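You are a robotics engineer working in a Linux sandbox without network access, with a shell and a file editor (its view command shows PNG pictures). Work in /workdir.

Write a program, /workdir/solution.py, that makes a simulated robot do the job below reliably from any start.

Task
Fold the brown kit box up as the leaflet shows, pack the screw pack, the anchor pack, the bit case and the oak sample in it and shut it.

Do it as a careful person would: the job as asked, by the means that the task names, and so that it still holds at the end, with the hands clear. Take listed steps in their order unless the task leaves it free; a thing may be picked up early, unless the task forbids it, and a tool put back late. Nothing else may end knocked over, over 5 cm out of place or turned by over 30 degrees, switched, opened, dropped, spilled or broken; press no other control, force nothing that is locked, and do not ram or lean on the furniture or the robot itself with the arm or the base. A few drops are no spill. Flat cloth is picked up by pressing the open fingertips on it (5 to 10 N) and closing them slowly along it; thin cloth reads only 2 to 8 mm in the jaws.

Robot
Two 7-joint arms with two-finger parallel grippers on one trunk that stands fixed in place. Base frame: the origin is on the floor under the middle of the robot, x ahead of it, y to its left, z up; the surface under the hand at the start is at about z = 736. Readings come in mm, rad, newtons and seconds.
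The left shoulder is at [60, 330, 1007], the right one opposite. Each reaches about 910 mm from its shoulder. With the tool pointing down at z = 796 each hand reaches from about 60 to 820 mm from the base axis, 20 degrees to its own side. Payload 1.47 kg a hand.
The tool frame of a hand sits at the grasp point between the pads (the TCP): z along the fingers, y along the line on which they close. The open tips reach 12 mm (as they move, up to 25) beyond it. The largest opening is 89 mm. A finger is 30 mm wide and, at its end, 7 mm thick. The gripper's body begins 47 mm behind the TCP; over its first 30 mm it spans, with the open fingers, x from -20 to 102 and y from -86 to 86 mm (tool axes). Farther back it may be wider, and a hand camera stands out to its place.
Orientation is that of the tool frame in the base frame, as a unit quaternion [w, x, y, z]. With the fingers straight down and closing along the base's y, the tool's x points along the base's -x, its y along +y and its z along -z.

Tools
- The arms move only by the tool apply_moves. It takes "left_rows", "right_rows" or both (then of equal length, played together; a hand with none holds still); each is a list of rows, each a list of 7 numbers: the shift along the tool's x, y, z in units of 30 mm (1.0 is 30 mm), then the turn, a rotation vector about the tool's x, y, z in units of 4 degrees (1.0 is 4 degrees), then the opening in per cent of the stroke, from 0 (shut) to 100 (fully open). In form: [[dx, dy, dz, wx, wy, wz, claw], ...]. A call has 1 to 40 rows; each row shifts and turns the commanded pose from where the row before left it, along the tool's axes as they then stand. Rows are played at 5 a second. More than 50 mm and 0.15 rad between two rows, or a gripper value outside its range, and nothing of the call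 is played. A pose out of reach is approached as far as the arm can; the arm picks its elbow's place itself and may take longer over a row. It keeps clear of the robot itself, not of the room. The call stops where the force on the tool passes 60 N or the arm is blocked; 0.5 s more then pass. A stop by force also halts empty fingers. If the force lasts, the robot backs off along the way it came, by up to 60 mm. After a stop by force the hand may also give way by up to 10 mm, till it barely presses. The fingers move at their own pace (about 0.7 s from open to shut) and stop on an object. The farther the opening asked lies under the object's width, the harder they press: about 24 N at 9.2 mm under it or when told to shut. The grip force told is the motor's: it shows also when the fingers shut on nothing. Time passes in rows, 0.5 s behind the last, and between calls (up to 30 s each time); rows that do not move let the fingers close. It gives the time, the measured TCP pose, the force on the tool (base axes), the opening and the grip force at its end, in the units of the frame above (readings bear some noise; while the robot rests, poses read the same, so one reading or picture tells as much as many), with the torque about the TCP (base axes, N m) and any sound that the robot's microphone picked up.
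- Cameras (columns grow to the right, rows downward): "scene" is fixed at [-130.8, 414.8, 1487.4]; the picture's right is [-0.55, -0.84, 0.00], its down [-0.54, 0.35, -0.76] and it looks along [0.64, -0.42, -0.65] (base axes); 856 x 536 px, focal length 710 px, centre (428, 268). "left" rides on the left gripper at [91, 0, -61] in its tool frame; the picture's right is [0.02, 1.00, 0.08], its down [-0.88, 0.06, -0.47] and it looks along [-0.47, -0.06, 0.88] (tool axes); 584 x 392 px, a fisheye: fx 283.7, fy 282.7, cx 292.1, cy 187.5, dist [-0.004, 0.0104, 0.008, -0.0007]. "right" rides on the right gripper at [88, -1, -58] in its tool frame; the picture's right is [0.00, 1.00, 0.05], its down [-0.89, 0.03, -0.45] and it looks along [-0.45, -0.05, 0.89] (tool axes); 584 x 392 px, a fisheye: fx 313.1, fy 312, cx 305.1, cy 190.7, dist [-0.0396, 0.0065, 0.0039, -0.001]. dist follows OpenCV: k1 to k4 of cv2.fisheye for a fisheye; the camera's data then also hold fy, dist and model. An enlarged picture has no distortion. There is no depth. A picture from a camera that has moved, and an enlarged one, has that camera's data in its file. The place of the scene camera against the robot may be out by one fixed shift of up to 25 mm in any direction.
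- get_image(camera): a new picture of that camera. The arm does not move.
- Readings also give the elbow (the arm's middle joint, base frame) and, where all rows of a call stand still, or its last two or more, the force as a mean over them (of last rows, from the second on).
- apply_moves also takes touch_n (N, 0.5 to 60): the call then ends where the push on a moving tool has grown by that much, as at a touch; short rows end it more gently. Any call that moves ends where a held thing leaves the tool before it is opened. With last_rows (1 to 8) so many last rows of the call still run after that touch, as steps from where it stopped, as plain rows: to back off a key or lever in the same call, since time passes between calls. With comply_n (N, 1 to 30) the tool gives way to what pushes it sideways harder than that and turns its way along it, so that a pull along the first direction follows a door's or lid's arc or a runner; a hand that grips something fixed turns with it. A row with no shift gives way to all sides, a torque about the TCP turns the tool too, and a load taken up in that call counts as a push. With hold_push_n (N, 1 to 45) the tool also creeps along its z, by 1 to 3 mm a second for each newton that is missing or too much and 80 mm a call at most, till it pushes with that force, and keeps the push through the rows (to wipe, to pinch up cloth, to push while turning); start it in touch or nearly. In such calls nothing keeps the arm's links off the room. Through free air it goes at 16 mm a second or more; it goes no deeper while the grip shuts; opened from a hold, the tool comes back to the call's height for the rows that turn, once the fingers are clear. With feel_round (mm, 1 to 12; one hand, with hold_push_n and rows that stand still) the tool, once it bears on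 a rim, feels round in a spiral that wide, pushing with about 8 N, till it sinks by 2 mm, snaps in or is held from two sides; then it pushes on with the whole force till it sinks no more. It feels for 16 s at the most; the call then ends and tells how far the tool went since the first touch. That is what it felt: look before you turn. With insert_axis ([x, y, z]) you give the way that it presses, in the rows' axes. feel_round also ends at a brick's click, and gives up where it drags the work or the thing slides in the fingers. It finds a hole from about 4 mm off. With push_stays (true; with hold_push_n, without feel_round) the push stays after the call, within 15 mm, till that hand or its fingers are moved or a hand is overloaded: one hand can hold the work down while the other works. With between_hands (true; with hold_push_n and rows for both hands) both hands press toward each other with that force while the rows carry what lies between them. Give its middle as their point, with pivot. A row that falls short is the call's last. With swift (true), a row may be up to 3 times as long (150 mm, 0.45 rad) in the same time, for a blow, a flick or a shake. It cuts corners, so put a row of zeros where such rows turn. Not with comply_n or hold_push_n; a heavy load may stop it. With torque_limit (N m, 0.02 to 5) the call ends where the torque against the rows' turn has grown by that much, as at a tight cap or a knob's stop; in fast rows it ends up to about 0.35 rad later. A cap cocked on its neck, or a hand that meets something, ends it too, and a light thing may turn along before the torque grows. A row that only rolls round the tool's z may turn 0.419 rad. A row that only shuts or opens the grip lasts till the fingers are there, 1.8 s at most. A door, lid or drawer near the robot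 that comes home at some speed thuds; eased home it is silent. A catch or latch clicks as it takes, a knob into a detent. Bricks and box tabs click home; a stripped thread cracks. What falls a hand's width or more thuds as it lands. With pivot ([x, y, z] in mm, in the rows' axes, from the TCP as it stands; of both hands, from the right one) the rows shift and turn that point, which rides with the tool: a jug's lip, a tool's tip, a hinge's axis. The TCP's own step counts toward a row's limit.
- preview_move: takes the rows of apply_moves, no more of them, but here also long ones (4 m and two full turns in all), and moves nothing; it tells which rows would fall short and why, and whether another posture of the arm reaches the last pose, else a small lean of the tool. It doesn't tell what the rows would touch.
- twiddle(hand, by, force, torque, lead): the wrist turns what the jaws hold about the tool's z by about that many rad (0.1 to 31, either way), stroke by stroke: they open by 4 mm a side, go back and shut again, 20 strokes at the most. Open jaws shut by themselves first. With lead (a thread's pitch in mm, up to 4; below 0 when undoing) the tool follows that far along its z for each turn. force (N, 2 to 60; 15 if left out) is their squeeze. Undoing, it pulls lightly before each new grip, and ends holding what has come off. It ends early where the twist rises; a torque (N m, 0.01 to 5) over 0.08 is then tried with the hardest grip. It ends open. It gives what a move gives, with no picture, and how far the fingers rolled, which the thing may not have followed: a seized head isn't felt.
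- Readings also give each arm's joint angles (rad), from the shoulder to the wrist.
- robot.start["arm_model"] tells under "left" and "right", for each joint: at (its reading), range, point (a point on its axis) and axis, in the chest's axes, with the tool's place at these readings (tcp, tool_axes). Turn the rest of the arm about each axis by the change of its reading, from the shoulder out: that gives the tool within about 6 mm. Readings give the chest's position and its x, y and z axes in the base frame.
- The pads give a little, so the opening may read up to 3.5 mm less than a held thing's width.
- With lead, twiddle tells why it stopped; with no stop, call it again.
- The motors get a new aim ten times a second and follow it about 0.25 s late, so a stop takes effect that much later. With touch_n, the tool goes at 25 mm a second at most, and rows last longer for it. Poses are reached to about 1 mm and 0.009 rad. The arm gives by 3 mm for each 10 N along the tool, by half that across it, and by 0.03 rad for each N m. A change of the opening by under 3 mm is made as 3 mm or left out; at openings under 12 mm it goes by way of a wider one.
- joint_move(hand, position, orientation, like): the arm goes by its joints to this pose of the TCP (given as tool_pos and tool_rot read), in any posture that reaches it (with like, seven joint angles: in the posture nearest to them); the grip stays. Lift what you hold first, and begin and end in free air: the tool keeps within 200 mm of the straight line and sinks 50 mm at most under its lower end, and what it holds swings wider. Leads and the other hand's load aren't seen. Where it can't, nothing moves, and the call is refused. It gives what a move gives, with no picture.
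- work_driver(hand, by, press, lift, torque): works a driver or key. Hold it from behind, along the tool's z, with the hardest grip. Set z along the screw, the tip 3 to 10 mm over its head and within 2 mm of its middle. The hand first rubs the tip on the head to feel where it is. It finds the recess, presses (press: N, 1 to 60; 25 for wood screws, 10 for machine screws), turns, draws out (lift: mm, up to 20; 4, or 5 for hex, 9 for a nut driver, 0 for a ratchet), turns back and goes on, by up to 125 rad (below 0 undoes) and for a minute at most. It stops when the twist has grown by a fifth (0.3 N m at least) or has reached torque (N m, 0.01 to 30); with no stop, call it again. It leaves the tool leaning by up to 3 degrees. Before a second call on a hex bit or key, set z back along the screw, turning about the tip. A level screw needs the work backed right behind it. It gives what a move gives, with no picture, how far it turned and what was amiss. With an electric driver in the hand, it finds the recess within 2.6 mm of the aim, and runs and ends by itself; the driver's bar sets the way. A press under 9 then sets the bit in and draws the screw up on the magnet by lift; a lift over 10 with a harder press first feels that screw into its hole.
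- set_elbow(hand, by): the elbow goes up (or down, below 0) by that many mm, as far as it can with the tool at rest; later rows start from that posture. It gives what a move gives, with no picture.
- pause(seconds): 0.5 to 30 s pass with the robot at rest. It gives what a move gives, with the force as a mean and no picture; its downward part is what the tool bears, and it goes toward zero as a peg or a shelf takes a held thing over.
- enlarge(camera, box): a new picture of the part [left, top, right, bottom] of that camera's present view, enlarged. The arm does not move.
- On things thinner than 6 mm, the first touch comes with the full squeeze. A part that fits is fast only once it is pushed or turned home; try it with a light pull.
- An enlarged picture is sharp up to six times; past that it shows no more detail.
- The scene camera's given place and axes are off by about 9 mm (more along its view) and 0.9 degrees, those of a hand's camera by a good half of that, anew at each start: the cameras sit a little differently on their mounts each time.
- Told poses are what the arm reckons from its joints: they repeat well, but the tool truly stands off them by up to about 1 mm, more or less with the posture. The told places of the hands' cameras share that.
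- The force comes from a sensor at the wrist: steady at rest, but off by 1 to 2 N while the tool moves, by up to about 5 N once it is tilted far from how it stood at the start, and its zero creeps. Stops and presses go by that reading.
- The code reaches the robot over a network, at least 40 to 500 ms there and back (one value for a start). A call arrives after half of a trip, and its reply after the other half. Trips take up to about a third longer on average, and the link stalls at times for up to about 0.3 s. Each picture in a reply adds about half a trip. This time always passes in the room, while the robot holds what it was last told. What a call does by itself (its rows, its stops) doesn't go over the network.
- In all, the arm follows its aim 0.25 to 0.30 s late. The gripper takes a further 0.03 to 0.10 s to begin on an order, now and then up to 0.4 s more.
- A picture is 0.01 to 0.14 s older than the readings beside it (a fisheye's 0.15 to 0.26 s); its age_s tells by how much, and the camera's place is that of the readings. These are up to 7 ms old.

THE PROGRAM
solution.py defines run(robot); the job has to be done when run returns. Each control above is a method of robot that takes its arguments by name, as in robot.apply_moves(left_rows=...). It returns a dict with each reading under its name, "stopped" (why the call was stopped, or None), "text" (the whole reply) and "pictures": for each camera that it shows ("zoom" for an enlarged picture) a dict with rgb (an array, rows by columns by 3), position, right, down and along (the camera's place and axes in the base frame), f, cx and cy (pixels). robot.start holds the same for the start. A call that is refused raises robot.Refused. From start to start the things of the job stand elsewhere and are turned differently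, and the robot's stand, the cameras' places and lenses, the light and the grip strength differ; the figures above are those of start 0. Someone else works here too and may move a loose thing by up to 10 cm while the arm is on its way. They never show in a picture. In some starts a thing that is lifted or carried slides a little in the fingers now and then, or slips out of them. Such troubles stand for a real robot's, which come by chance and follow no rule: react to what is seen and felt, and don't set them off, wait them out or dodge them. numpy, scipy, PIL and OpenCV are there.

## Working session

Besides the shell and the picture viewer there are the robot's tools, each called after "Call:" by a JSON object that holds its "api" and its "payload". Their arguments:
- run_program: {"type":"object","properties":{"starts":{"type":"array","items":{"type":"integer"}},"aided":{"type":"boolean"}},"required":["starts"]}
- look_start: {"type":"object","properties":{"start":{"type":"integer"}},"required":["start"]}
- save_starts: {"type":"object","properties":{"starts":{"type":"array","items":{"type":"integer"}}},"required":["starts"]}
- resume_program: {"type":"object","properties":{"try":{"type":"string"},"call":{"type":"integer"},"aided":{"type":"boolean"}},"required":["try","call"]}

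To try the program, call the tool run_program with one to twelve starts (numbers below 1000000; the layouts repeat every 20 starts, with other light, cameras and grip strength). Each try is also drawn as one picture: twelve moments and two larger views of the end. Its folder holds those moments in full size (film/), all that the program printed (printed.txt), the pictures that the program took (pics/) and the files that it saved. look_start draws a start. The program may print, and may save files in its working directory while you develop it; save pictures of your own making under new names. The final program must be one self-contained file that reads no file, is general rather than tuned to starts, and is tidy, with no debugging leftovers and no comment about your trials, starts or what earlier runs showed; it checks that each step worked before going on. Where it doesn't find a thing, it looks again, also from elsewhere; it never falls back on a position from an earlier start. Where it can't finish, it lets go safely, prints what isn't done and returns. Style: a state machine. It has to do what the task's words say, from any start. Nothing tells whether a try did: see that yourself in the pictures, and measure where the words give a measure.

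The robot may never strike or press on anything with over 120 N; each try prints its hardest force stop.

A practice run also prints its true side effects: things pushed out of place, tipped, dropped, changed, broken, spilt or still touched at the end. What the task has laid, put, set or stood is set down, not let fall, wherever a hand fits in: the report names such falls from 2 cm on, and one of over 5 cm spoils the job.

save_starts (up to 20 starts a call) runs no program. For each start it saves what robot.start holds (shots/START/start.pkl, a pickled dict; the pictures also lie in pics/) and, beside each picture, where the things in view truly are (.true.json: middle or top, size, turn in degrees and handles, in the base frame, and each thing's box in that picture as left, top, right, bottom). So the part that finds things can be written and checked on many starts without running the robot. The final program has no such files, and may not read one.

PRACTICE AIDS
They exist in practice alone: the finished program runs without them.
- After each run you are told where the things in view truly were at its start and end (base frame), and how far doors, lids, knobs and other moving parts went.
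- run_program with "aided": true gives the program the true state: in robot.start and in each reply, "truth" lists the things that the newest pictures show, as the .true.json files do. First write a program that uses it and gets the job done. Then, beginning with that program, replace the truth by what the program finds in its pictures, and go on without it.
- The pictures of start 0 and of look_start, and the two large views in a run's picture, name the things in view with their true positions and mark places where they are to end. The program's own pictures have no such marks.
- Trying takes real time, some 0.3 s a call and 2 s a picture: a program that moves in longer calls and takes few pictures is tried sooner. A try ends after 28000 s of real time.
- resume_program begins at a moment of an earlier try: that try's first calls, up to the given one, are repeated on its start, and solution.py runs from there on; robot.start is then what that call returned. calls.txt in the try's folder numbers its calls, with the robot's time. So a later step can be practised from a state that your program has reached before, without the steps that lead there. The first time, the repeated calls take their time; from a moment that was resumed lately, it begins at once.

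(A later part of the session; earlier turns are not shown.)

```bash
cd /workdir && ls && wc -l src/*.py && cat src/a_base.py src/b_model.py
```

```text
__pycache__
dev
pics
runs
shots
solution.py
src
start0
   80 src/a_base.py
  132 src/b_model.py
  369 src/c_vision.py
  312 src/d_robot.py
  698 src/e_job.py
   43 src/z_run.py
 1634 total
"""Fold the kit box, pack the four things in it and shut it.

Lengths are in mm, angles in degrees and forces in N.  The box frame lies on the table under the middle of
the box's floor, with X across the box, Y from the front wall toward the lid and Z up.
"""
import copy
import re
from collections import Counter, namedtuple
from contextlib import suppress
from functools import partial

import cv2
import numpy as np
from scipy.spatial.transform import Rotation

X, Y, Z = np.eye(3)


def sin(a):
    return np.sin(np.radians(a))


def cos(a):
    return np.cos(np.radians(a))


def bearing(v):
    return float(np.degrees(np.arctan2(v[1], v[0])))


def wrap(a, period=360):
    return (a + period / 2) % period - period / 2


def vec(*v):
    return np.array([*v, 0, 0][:3], float)


def norm(v):
    return float(np.linalg.norm(v))


def unit(v):
    return np.asarray(v, float) / norm(v)


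def turn(axis, angle):
    return cv2.Rodrigues(unit(axis) * np.radians(angle))[0]


class Frame:
    """An origin and three axes (the columns of a matrix)."""

    def __init__(self, origin=(0, 0, 0), axes=None):
        self.origin = np.asarray(origin, float)
        self.axes = np.eye(3) if axes is None else axes

    def out(self, points):
        return np.asarray(points, float) @ self.axes.T + self.origin

    def into(self, points):
        return (np.asarray(points, float) - self.origin) @ self.axes

    def __mul__(self, inner):
        return Frame(self.out(inner.origin), self.axes @ inner.axes)

    def inverse(self):
        return Frame(-self.origin @ self.axes, self.axes.T)


def about(point, axis, angle):
    """The turn about a line, as a frame."""
    axes = turn(axis, angle)
    return Frame(point - axes @ point, axes)


class Trouble(Exception):
    """A step did not have its effect."""


# ---------------------------------------------------------------- shapes

CARD = 3.0
WALL_TOP = 7.0
SIDES = (1, -1)


def blank_panels(w, d, h):
    """name -> (parent, a point of its crease, direction away from the crease, corners), all in the flat blank."""
    def both_sides(*half):
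        return [*half, *[(-x, y) for x, y in half[::-1]]]

    a, b, lid = w / 2, d / 2, d - 10
    top, inner, back = -b - h, -b - h - WALL_TOP, b + h
    flap, wing, foot = h - 9, h - 8.5, inner - h + 3
    tab = [(x * w, foot - y) for x, y in ((0.19, 0), (0.2, 3.3), (0.36, 3.3), (0.37, 0))]
    panels = {
        'floor': (None, (0, 0), Y, both_sides((a, -b), (a, b))),
        'front': ('floor', (0, -b), -Y, both_sides((a + 1.5, top), (a + 1.5, -b))),
        'top': ('front', (0, top), -Y, both_sides((a - 2, inner), (a - 2, top))),
        'inner': ('top', (0, inner), -Y, both_sides(*tab, (a - 5, foot), (a - 2.5, inner))),
        'back': ('floor', (0, b), Y, both_sides((a, b), (a, back))),
        'lid': ('back', (0, back), Y, both_sides((a - 4.5, back), (a - 4.5, back + lid))),
        'flap': ('lid', (0, back + lid), Y, both_sides((a - 9, back + lid), (a - 21, back + lid + flap))),
    }
    for s in SIDES:
        def mirrored(*corners):
            return [(s * x, y) for x, y in corners]

        panels['side', s] = ('floor', (s * a, 0), s * X, mirrored((a, 3 - b), (a + h, 3 - b), (a + h, b - 3), (a, b - 3)))
        for e, length in ((-1, 0.2 * w + 19), (1, h + 7)):
            ear = ((3, 0), (h - 2, 0), (h - 2, length - 21), (h - 12, length), (3, length))
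            panels['ear', s, e] = (('side', s), (0, e * (b - 3)), e * Y,
                                   mirrored(*[(a + x, e * (b - 3 + y)) for x, y in ear]))
        edge = ((5, 0), (8, 0.2), (14, 0.425), (30, 0.75), (52, 1), (lid - 21, 1), (lid - 7, 0))
        panels['wing', s] = ('lid', (s * (a - 4.5), 0), s * X, mirrored(*[(a - 4.5 + x * wing, back + y) for y, x in edge]))
    return panels


class Shape:
    """Flat panels whose place and size are given by named values.  `hue` is the colour axis that sets it off."""
    thickness, hue = CARD, vec(1, 0, -1)

    def __init__(self, values):
        self.values = dict(values)

    def __getitem__(self, name):
        return self.values.get(name, 0.0)

    def changed(self, values):
        other = copy.copy(self)
        other.values = {**self.values, **values}
        return other

    @property
    def frame(self):
        return Frame((self['x'], self['y'], self['z']), turn(Z, self['yaw']))

    def panels(self):
        """name -> (the panel's frame in the room, its corners on its middle plane in that frame)."""
        raise NotImplementedError

    def edges(self):
        """Start, end and half thickness (as a vector) of every edge of every panel, in the room."""
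        rows = []
        for frame, corners in self.panels().values():
            points = frame.out(corners)
            rows += [(p, points[i - 1], frame.axes[:, 2] * self.thickness / 2) for i, p in enumerate(points)]
        return np.array(rows)

    def rim(self):
        """Points along all edges, in the room."""
        edges = self.edges()
        return np.vstack([edges[:, 0] + t * (edges[:, 1] - edges[:, 0]) for t in np.arange(0, 1, 0.2)])

    def faces(self):
        return [frame.out(corners + Z * self.thickness * z) for frame, corners in self.panels().values()
                for z in (-0.5, 0, 0.5)]


class Box(Shape):
    """The kit box: x, y, z, yaw, its size w, d, h, and each panel's fold angle under the panel's name."""

    @property
    def size(self):
        return self['w'], self['d'], self['h']

    def panels(self):
        placed = {}
        for name, (parent, crease, away, corners) in blank_panels(*self.size).items():
            frame = placed[parent][0] if parent else self.frame
            if self[name]:
                frame = frame * about(vec(*crease, CARD / 2), vec(away[1], -away[0]), self[name])
            placed[name] = frame, np.array([(x, y, CARD / 2) for x, y in corners])
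        return placed


# A thing's usual size and hue, and the bearings between which its tint lies against the table's.
Looks = namedtuple('Looks', 'length width hue tints')
THINGS = {
    'screw pack': Looks(78, 50, 54, (30, 110)),
    'anchor pack': Looks(66, 44, 210, (150, 265)),
    'bit case': Looks(112, 28, 3, (-15, 30)),
    'oak sample': Looks(70, 44, 35, (30, 110)),
}


class Thing(Shape):
    """One of the things to pack: a block at x, y, z with its length along yaw."""
    thickness = 18.0

    def __init__(self, name, values):
        super().__init__(values)
        self.name = name

    def gap(self, points):
        """How far outside its outline the points lie, seen from above."""
        beyond = np.abs(self.frame.into(points)[..., :2]) - (self['length'] / 2, self['width'] / 2)
        return np.linalg.norm(np.maximum(beyond, 0), axis=-1) + np.minimum(beyond.max(axis=-1), 0)

    def misfit(self, known):
        """How unlike its name this sighting is, and how far from where that thing is known to lie."""
        looks = THINGS[self.name]
        moved = min(norm(self.frame.origin - known[self.name].frame.origin), 150) if self.name in known else 0
        return (abs(wrap(self['hue'] - looks.hue)) / 10 + abs(self['length'] + self['width'] - looks.length - looks.width) / 8
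                + moved / 50 - 4 * self['clarity'])

    def panels(self):
        half = vec(self['length'], self['width'], self.thickness) / 2
        return {self.name: (self.frame, half * [(1, 1, 1), (-1, 1, 1), (-1, -1, 1), (1, -1, 1)])}
```

```bash
cd /workdir && cat src/c_vision.py
```

```text
# ---------------------------------------------------------------- seeing

DARK = 70


class View:
    """One picture.  `mount` corrects its camera's told place: a turn (rad) and a shift, in the camera's axes."""

    def __init__(self, camera, picture, mount):
        self.camera, self.lens, self.mount = camera, picture, mount
        self.told = Frame(picture['position'], np.column_stack([picture[k] for k in ('right', 'down', 'along')]))
        self.rgb = np.asarray(picture['rgb'], np.float32)
        soft = cv2.GaussianBlur(self.rgb, (0, 0), 0.7) + 12
        self.log = np.log(soft)
        self.light = soft.max(axis=2)

    @property
    def frame(self):
        return self.told * Frame(self.mount[3:], cv2.Rodrigues(self.mount[:3])[0])

    def tone(self, hue):
        return self.log @ hue.astype(np.float32)

    def project(self, points):
        lens = self.lens
        x, y, z = np.moveaxis(self.frame.into(points), -1, 0)
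        if lens.get('model') == 'fisheye':
            r = np.hypot(x, y) + 1e-9
            angle = np.minimum(np.arctan2(r, z), 1.7)
            scale = angle * np.polyval([*lens['dist'][::-1], 1], angle ** 2) / r
        else:
            scale = 1 / np.maximum(z, 20)
        return np.stack([lens['cx'] + lens['f'] * x * scale, lens['cy'] + lens.get('fy', lens['f']) * y * scale], -1)

    def shows(self, pixels, margin=3):
        rows, columns = self.light.shape
        inside = np.all((pixels > margin) & (pixels < np.array([columns, rows]) - 1 - margin), axis=-1)
        off_centre = np.hypot(pixels[..., 0] - self.lens['cx'], pixels[..., 1] - self.lens['cy'])
        return inside & (off_centre < 0.97 * self.lens['f'])

    def cover(self, outlines):
        """The pixels inside any of these closed outlines in the room."""
        mask = np.zeros(self.light.shape, np.uint8)
        steps = np.arange(8)[None, :, None] / 8
        for corners in outlines:
            rim = corners[:, None] + steps * (np.roll(corners, -1, 0) - corners)[:, None]
            cv2.fillPoly(mask, [np.round(self.project(rim.reshape(-1, 3)) * 8).astype(np.int32)], 1, shift=3)
        return mask

    def hide(self, shape):
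        """Treat what this shape covers like the dark fingers, as out of sight."""
        self.light[grow(self.cover(shape.faces()), 10) > 0] = 0

    def hue_of(self, shape):
        """The hue angle of the most colourful quarter of what the shape covers."""
        colours = self.rgb[self.cover(shape.faces()[-1:]) > 0]
        vivid = colours[np.argsort(-np.ptp(colours, axis=1))[:len(colours) // 4 + 1]].mean(axis=0)
        return float(cv2.cvtColor(vivid[None, None], cv2.COLOR_RGB2HSV)[0, 0, 0])

    def level(self, shape):
        """The picture scaled from 0 for the table's hue to 1 for the shape's."""
        mask, tone = self.cover(shape.faces()), self.tone(shape.hue)
        ring = (grow(mask, 20) > mask) & (self.light > DARK)
        inside = (mask > 0) & (self.light > DARK + 25)
        if ring.sum() < 100 or inside.sum() < 100:
            return np.zeros_like(tone)
        table, own = np.percentile(tone[ring], 25), np.median(tone[inside])
        return np.clip((tone - table) / max(own - table, 0.1), 0, 1).astype(np.float32)


def grow(mask, cells):
    """The mask widened by so many cells, or narrowed if they are negative."""
    return (cv2.dilate if cells > 0 else cv2.erode)(mask.astype(np.uint8), np.ones((2 * abs(cells) + 1,) * 2))


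def sample(image, pixels):
    pixels = pixels.astype(np.float32)
    return cv2.remap(image, pixels[..., 0], pixels[..., 1], cv2.INTER_LINEAR, borderMode=cv2.BORDER_REPLICATE)


def edge_points(edges, index, along, face):
    start, end, half = np.moveaxis(edges[index], 1, 0)
    return start + (end - start) * along[:, None] + half * face[:, None]


class Outline:
    """Points on a shape's expected outline in one view, each paired with the edge found near it."""

    def __init__(self, view, shape, search):
        self.view = view
        edges = shape.edges()
        lengths = np.linalg.norm(edges[:, 1] - edges[:, 0], axis=1)
        spots = [(i, (k + 1) / (n + 1)) for i, n in enumerate((lengths / 6 - 0.5).astype(int)) for k in range(n)]
        index, along = np.array([i for i, _ in spots]), np.array([t for _, t in spots])
        mask = view.cover(shape.faces())

        middle = edge_points(edges, index, along, 0 * along)
        pixels = view.project(middle)
        normal = (view.project(edge_points(edges, index, along + 0.01, 0 * along)) - pixels)[:, ::-1] * (1, -1)
        normal /= np.linalg.norm(normal, axis=1, keepdims=True) + 1e-9

        def across(image, offsets):
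            return sample(image, pixels[:, None] + normal[:, None] * np.asarray(offsets, float)[None, :, None])

        normal[across(mask, [5])[:, 0] > across(mask, [-5])[:, 0]] *= -1
        face = np.sign(np.sum((view.project(edge_points(edges, index, along, 0 * along + 1)) - pixels) * normal, axis=1))
        # The cut edge of card that lies on the table is dark, so there only the top face's edge shows.
        face[(edges[index, 2, 2] > 0.45 * CARD) & (middle[:, 2] < shape['z'] + 2 * CARD)] = 1
        pixels = view.project(edge_points(edges, index, along, face))
        usable = view.shows(pixels, 6) & across(mask, [-2, -4]).all(1) & ~across(mask, [4, 6, 8]).any(1)
        within, without = across(view.light, [-4, 4]).T
        usable &= (np.maximum(within, without) > DARK) & (without > 0.4 * within)
        self.expected = int(usable.sum())

        offsets = np.arange(-search - 4, search + 4.1, 0.5)
        level = view.level(shape)
        profile = across(level, offsets)
        sums = np.cumsum(profile, axis=1)
        inner, outer = (sums[:, 7:-9] - sums[:, 1:-15]) / 6, (sums[:, 15:-1] - sums[:, 9:-7]) / 6
        best = np.argmax(inner - outer - 0.1 * np.abs(offsets[8:-8]) / search, axis=1)
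        rows = np.arange(len(best))
        usable &= (inner[rows, best] > 0.5) & ((inner - outer)[rows, best] > 0.25)
        light = across(view.light, offsets)
        usable &= light[rows, best + 16] > 0.4 * light[rows, best]

        near = best[:, None] + np.arange(1, 14)
        colours = across(view.rgb, offsets)[rows[:, None], near]
        change = np.maximum(np.diff(np.linalg.norm(colours - colours[:, :1], axis=2), axis=1), 1e-3) ** 3
        shift = np.sum(change * (offsets[near[:, 1:]] - 0.25), axis=1) / change.sum(axis=1)
        self.spots = index[usable], along[usable], face[usable]
        self.normal = normal[usable]
        self.found = (pixels + normal * shift[:, None])[usable]

    def misses(self, edges):
        return np.sum((self.view.project(edge_points(edges, *self.spots)) - self.found) * self.normal, axis=1)


MOUNT_DOUBT = np.array([0.01, 0.01, 0.01, 4, 4, 8])


def fit(shape, views, doubts, searches, mounts=()):
    """Adjust the values named in `doubts` (and the given camera mounts, in place) to the edges in the views.

    Returns the shape, the share of the expected outline that fits, and how uncertain each value still is."""
    names = list(doubts)
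    prior = np.array([shape[n] for n in names] + [0] * 6 * len(mounts))
    doubt = np.array([doubts[n] for n in names] + list(MOUNT_DOUBT) * len(mounts), float)
    state = np.concatenate([prior[:len(names)], *mounts])

    def adopt(values):
        for i, mount in enumerate(mounts):
            mount[:] = values[len(names) + 6 * i:][:6]
        return shape.changed(dict(zip(names, values)))

    def misses(values):
        edges = adopt(values).edges()
        return np.concatenate([outline.misses(edges) for outline in outlines])

    for search in searches:
        outlines = [Outline(view, adopt(state), search) for view in views]
        miss = misses(state)
        slope = np.column_stack([(misses(state + nudge) - miss) / 0.01 for nudge in np.diag(doubt) * 0.01])
        step = np.zeros(len(state))
        for scale in (search, search / 2, search / 4, search / 4):
            weight = 1 / (1 + ((miss + slope @ step) / scale) ** 2) ** 2 / max(1, search / 3) ** 2
            stiffness = slope.T @ (slope * weight[:, None]) + np.eye(len(state))
            step = np.linalg.solve(stiffness, (prior - state) / doubt - slope.T @ (weight * miss))
        state = state + step * doubt
    share = np.sum(np.abs(misses(state)) < 1.5) / max(1, sum(outline.expected for outline in outlines))
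    spread = np.sqrt(np.diag(np.linalg.inv(stiffness))) * doubt
    return adopt(state), share, dict(zip(names, spread))


def overlap_with(views, shape):
    """A function that tells how well a shape like this one covers what has its hue in the views."""
    gains = [(view.level(shape) - 0.6) * (view.light > DARK) for view in views]
    return lambda other: sum(float(gain[view.cover(other.faces()) > 0].sum()) for view, gain in zip(views, gains))


def climb(shape, views, steps):
    """Change the named values, in ever smaller steps, for as long as the shape covers more of its hue."""
    overlap = overlap_with(views, shape)
    best = overlap(shape)
    for scale in (1, 1, 1, 1, 0.5, 0.5, 0.25, 0.25):
        for name, step in steps.items():
            for other in [shape.changed({name: shape[name] + way * step * scale}) for way in SIDES]:
                score = overlap(other)
                if score > best + 10:
                    shape, best = other, score
    return shape


class TopView:
    """A level grid in the room, on which pictures are laid out as seen from above."""

    def __init__(self, low, high, z, pitch):
        self.low, self.pitch = np.array(low, float), pitch
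        x, y = np.meshgrid(*[np.arange(a, b, pitch) for a, b in zip(low, high)])
        self.points = np.dstack([x, y, np.full(x.shape, z)])

    def lay(self, view, image):
        """The image on the grid, and where the view has a clear sight of the grid."""
        pixels = view.project(self.points)
        return sample(image, pixels), view.shows(pixels) & (sample(view.light, pixels) > DARK)

    def cell(self, points):
        return (np.asarray(points)[..., :2] - self.low) / self.pitch

    def place(self, cells):
        return np.asarray(cells) * self.pitch + self.low

    def cover(self, outlines):
        mask = np.zeros(self.points.shape[:2], np.uint8)
        for corners in outlines:
            cv2.fillPoly(mask, [np.round(self.cell(corners)).astype(np.int32)], 1)
        return mask

    def tint(self, view, box):
        """How each cell's hue (red over green, green over blue) differs from the table's, and where that is seen."""
        hues, seen = self.lay(view, cv2.blur(-np.diff(view.log, axis=2), (3, 3)))
        seen &= self.lay(view, grow(view.cover(box.faces()), 3))[0] == 0
        middle = np.clip(view.frame.origin[0], 540, 720), 50
        likely = seen & np.all(np.abs(self.points[..., :2] - middle) < (130, 520), axis=2)
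        if likely.sum() < 200:
            return hues, seen & False
        table, nearness = hues[likely], np.linalg.norm(self.points[likely] - view.frame.origin, axis=1) ** -3
        usual = np.percentile(table, 40, axis=0, weights=nearness, method='inverted_cdf')
        for _ in range(4):
            usual = np.average(table, axis=0, weights=nearness * (np.exp(-np.sum((table - usual) ** 2, axis=1) / 0.005) + 1e-9))
        return hues - usual, seen


TYPICAL_SIZE = {'w': 210.0, 'd': 155.0, 'h': 49.0}


def spot_blank(views, table_z):
    """A first guess of where the flat blank lies: where its shape is warm in hue and its surroundings are cold."""
    grid = TopView((-50, -700), (1050, 800), table_z, 5)
    total, count = 0, 1e-6
    for view in views:
        warmth, seen = grid.lay(view, view.tone(Box.hue))
        if seen.sum() > 500:
            cold, warm = np.percentile(warmth[seen], (10, 96))
            total, count = total + seen * (np.clip((warmth - cold) / max(warm - cold, 0.2), 0, 1) - 0.5), count + seen
    picture = (total / count).astype(np.float32)
    around = TopView((-400, -400), (401, 401), table_z, grid.pitch)
    best = -np.inf, None
    for yaw in range(0, 360, 3):
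        box = Box({**TYPICAL_SIZE, 'yaw': yaw, 'z': table_z})
        shape = around.cover(box.faces())
        pattern = 2.0 * shape - grow(shape, 4) - 0.7 * grow(shape, -5)
        _, score, _, cell = cv2.minMaxLoc(cv2.filter2D(picture, -1, pattern, borderType=cv2.BORDER_CONSTANT))
        if score > best[0]:
            best = score, box.changed(dict(zip('xy', grid.place(cell))))
    return best[1]


def edge_pair(view, frame, size, span):
    """The two edges of a block's top that cross this frame's x about `size` apart: their middle, distance and clarity."""
    marks = np.arange(-size / 2 - 28, size / 2 + 29)
    pixels = view.project(frame.out(np.dstack(np.meshgrid(marks, np.arange(-span / 2, span / 2, 2), Thing.thickness))))
    strip = cv2.blur(sample(view.log, pixels), (1, 2))
    steps = np.linalg.norm(np.gradient(strip, axis=1), axis=2) * view.shows(pixels)
    ridges = np.percentile(cv2.morphologyEx(steps, cv2.MORPH_TOPHAT, np.ones((1, 7))), 30, axis=0)
    clarity = ridges / (ridges + 0.015)
    # A side that faces the camera shows its foot as well.
    x, _, z = frame.into(view.frame.origin)
    feet = np.interp(marks + (x - marks) * Thing.thickness / z, marks, clarity)
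    low, high = [clarity + 0.3 * np.minimum(feet, clarity) * (way * (x - marks) > 0) for way in (-1, 1)]
    scores = low[:, None] + high - 20 * ((marks - marks[:, None]) / size - 1) ** 2
    first, last = np.unravel_index(np.argmax(scores), scores.shape)
    return (marks[first] + marks[last]) / 2, marks[last] - marks[first], scores.max(), min(clarity[[first, last]])


def fit_block(thing, view, turns):
    """The thing, shifted, sized and turned by one of these angles to the clearest edges near it."""
    length, width = THINGS[thing.name][:2]
    best = -np.inf, thing
    for yaw in thing['yaw'] + turns:
        frame = thing.changed({'yaw': yaw}).frame
        ends = edge_pair(view, frame, length, 0.7 * width)
        sides = edge_pair(view, frame * Frame(axes=turn(Z, 90)), width, 0.8 * length)
        middle, size, scores, clarity = zip(ends, sides)
        if sum(scores) > best[0]:
            values = *frame.out(vec(*middle))[:2], yaw, *size, min(clarity)
            best = sum(scores), thing.changed(dict(zip(('x', 'y', 'yaw', 'length', 'width', 'clarity'), values)))
    return best[1]


def spot_things(view, box, name):
    """What looks like this thing on the table in this view.  Each sighting has the values `clarity` and `hue`."""
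    length, width, hue, (low, high) = THINGS[name]
    grid = TopView((200, -700), (1000, 800), box['z'] + 12, 4)
    usual = Thing(name, {'z': box['z'], 'length': length, 'width': width})
    tint, seen = grid.tint(view, box)
    gloss = tint * (seen & (np.linalg.norm(tint, axis=2) < 0.2))[..., None]
    tint -= np.dstack([cv2.medianBlur(np.uint8(part * 500 + 128), 31) - 128.0 for part in np.moveaxis(gloss, 2, 0)]) / 500
    strength = np.linalg.norm(tint, axis=2)
    like = (np.degrees(np.arctan2(tint[..., 1], tint[..., 0])) - low) % 360 < high - low
    light = np.clip(grid.lay(view, view.rgb[..., 1])[0], 0, 255).astype(np.uint8)
    white = light > 1.15 * cv2.medianBlur(light, 31)
    own = seen * np.where(like, np.minimum(strength / 0.2, 1), -np.minimum(strength / 0.4, 1))
    own = np.where(seen & white & (strength < 0.45), np.maximum(own, 0.5), own).astype(np.float32)
    bare = (seen & (strength < 0.09) & ~white).astype(np.float32)

    around, yaws = TopView((-84, -84), (85, 85), 0, grid.pitch), range(0, 180, 10)
    scores = []
    for yaw in yaws:
        inside = around.cover(usual.changed({'yaw': yaw}).faces())
        ring = grow(inside, 5) - grow(inside, 1)
        filled, clear = cv2.filter2D(own, -1, inside / inside.sum()), cv2.filter2D(bare, -1, ring / ring.sum())
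        scores.append((filled + clear / 3) * (filled > 0.3) * (clear > 0.42))
    scores, found = np.array(scores), []
    for _ in range(4):
        index, row, column = np.unravel_index(np.argmax(scores), scores.shape)
        if scores[index, row, column] <= 0:
            break
        thing = usual.changed({**dict(zip('xy', grid.place((column, row)))), 'yaw': yaws[index]})
        scores *= 1 - grow(grid.cover(thing.faces()), 3)
        for turns in (np.arange(-90, 90, 3), np.arange(-3, 4)):
            thing = fit_block(thing, view, turns)
        inside = grid.cover(thing.faces())
        ring = grow(inside, 5) > grow(inside, 1)
        if thing['clarity'] > 0.35 and own[inside > 0].sum() > 0.25 * inside.sum() and bare[ring].mean() > 0.42:
            found.append(thing.changed({'hue': view.hue_of(thing)}))
    return [thing for thing in found if abs(wrap(thing['hue'] - hue)) < 25]


class TableMap:
    """Where the table is and what stands on it.  `things` is the caller's own record, and may change."""

    def __init__(self, views, box, things):
        self.grid = grid = TopView((100, -650), (1000, 800), box['z'], 4)
        self.things = things
        bare, count = 0, 0
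        for view in views:
            tint, seen = grid.tint(view, box)
            bare, count = bare + (seen & (np.linalg.norm(cv2.blur(tint, (3, 3)), axis=2) < 0.06)), count + seen
        bare = grow(grow(bare > 0.3 * count, -2), 2)
        _, labels, stats, middles = cv2.connectedComponentsWithStats(grow(bare, -4))
        large = [i for i in range(1, len(stats)) if stats[i, cv2.CC_STAT_AREA] > 600 and grid.place(middles[i])[0] > 400]
        top = np.zeros_like(bare)
        if large:
            cv2.fillConvexPoly(top, cv2.convexHull(cv2.findNonZero(grow(np.isin(labels, large), 5))), 1)
        loose = grow(grid.cover(box.faces()), 3) | grow(grid.cover([thing.faces()[0] for thing in things.values()]), 5)
        free = grow(grow(bare | loose | (grow(top, -6) == 0) & (grid.points[..., 0] < 550), 3), -2)

        def depth(mask):
            return cv2.distanceTransform(mask, cv2.DIST_L2, 5) * grid.pitch

        self.clearances, self.margins = depth(free) - depth(1 - free), depth(top) - depth(1 - top)

    def clearance(self, points):
        """How far the points are from anything on the table except the box."""
        gaps = [thing.gap(points) - 3 for thing in self.things.values()]
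        return np.min([sample(self.clearances, self.grid.cell(points)), *gaps], axis=0)

    def margin(self, points):
        """How far inside the table's edge the points lie."""
        return sample(self.margins, self.grid.cell(points))

    def fences(self):
        """Points over the outline of whatever stands on the table and is not part of the job."""
        outline = self.grid.points[(-16 < self.clearances) & (self.clearances < -10)][::3]
        for thing in self.things.values():
            outline = outline[thing.gap(outline) > 20]
        return np.vstack([outline + Z * z for z in (30, 90, 150)])
```

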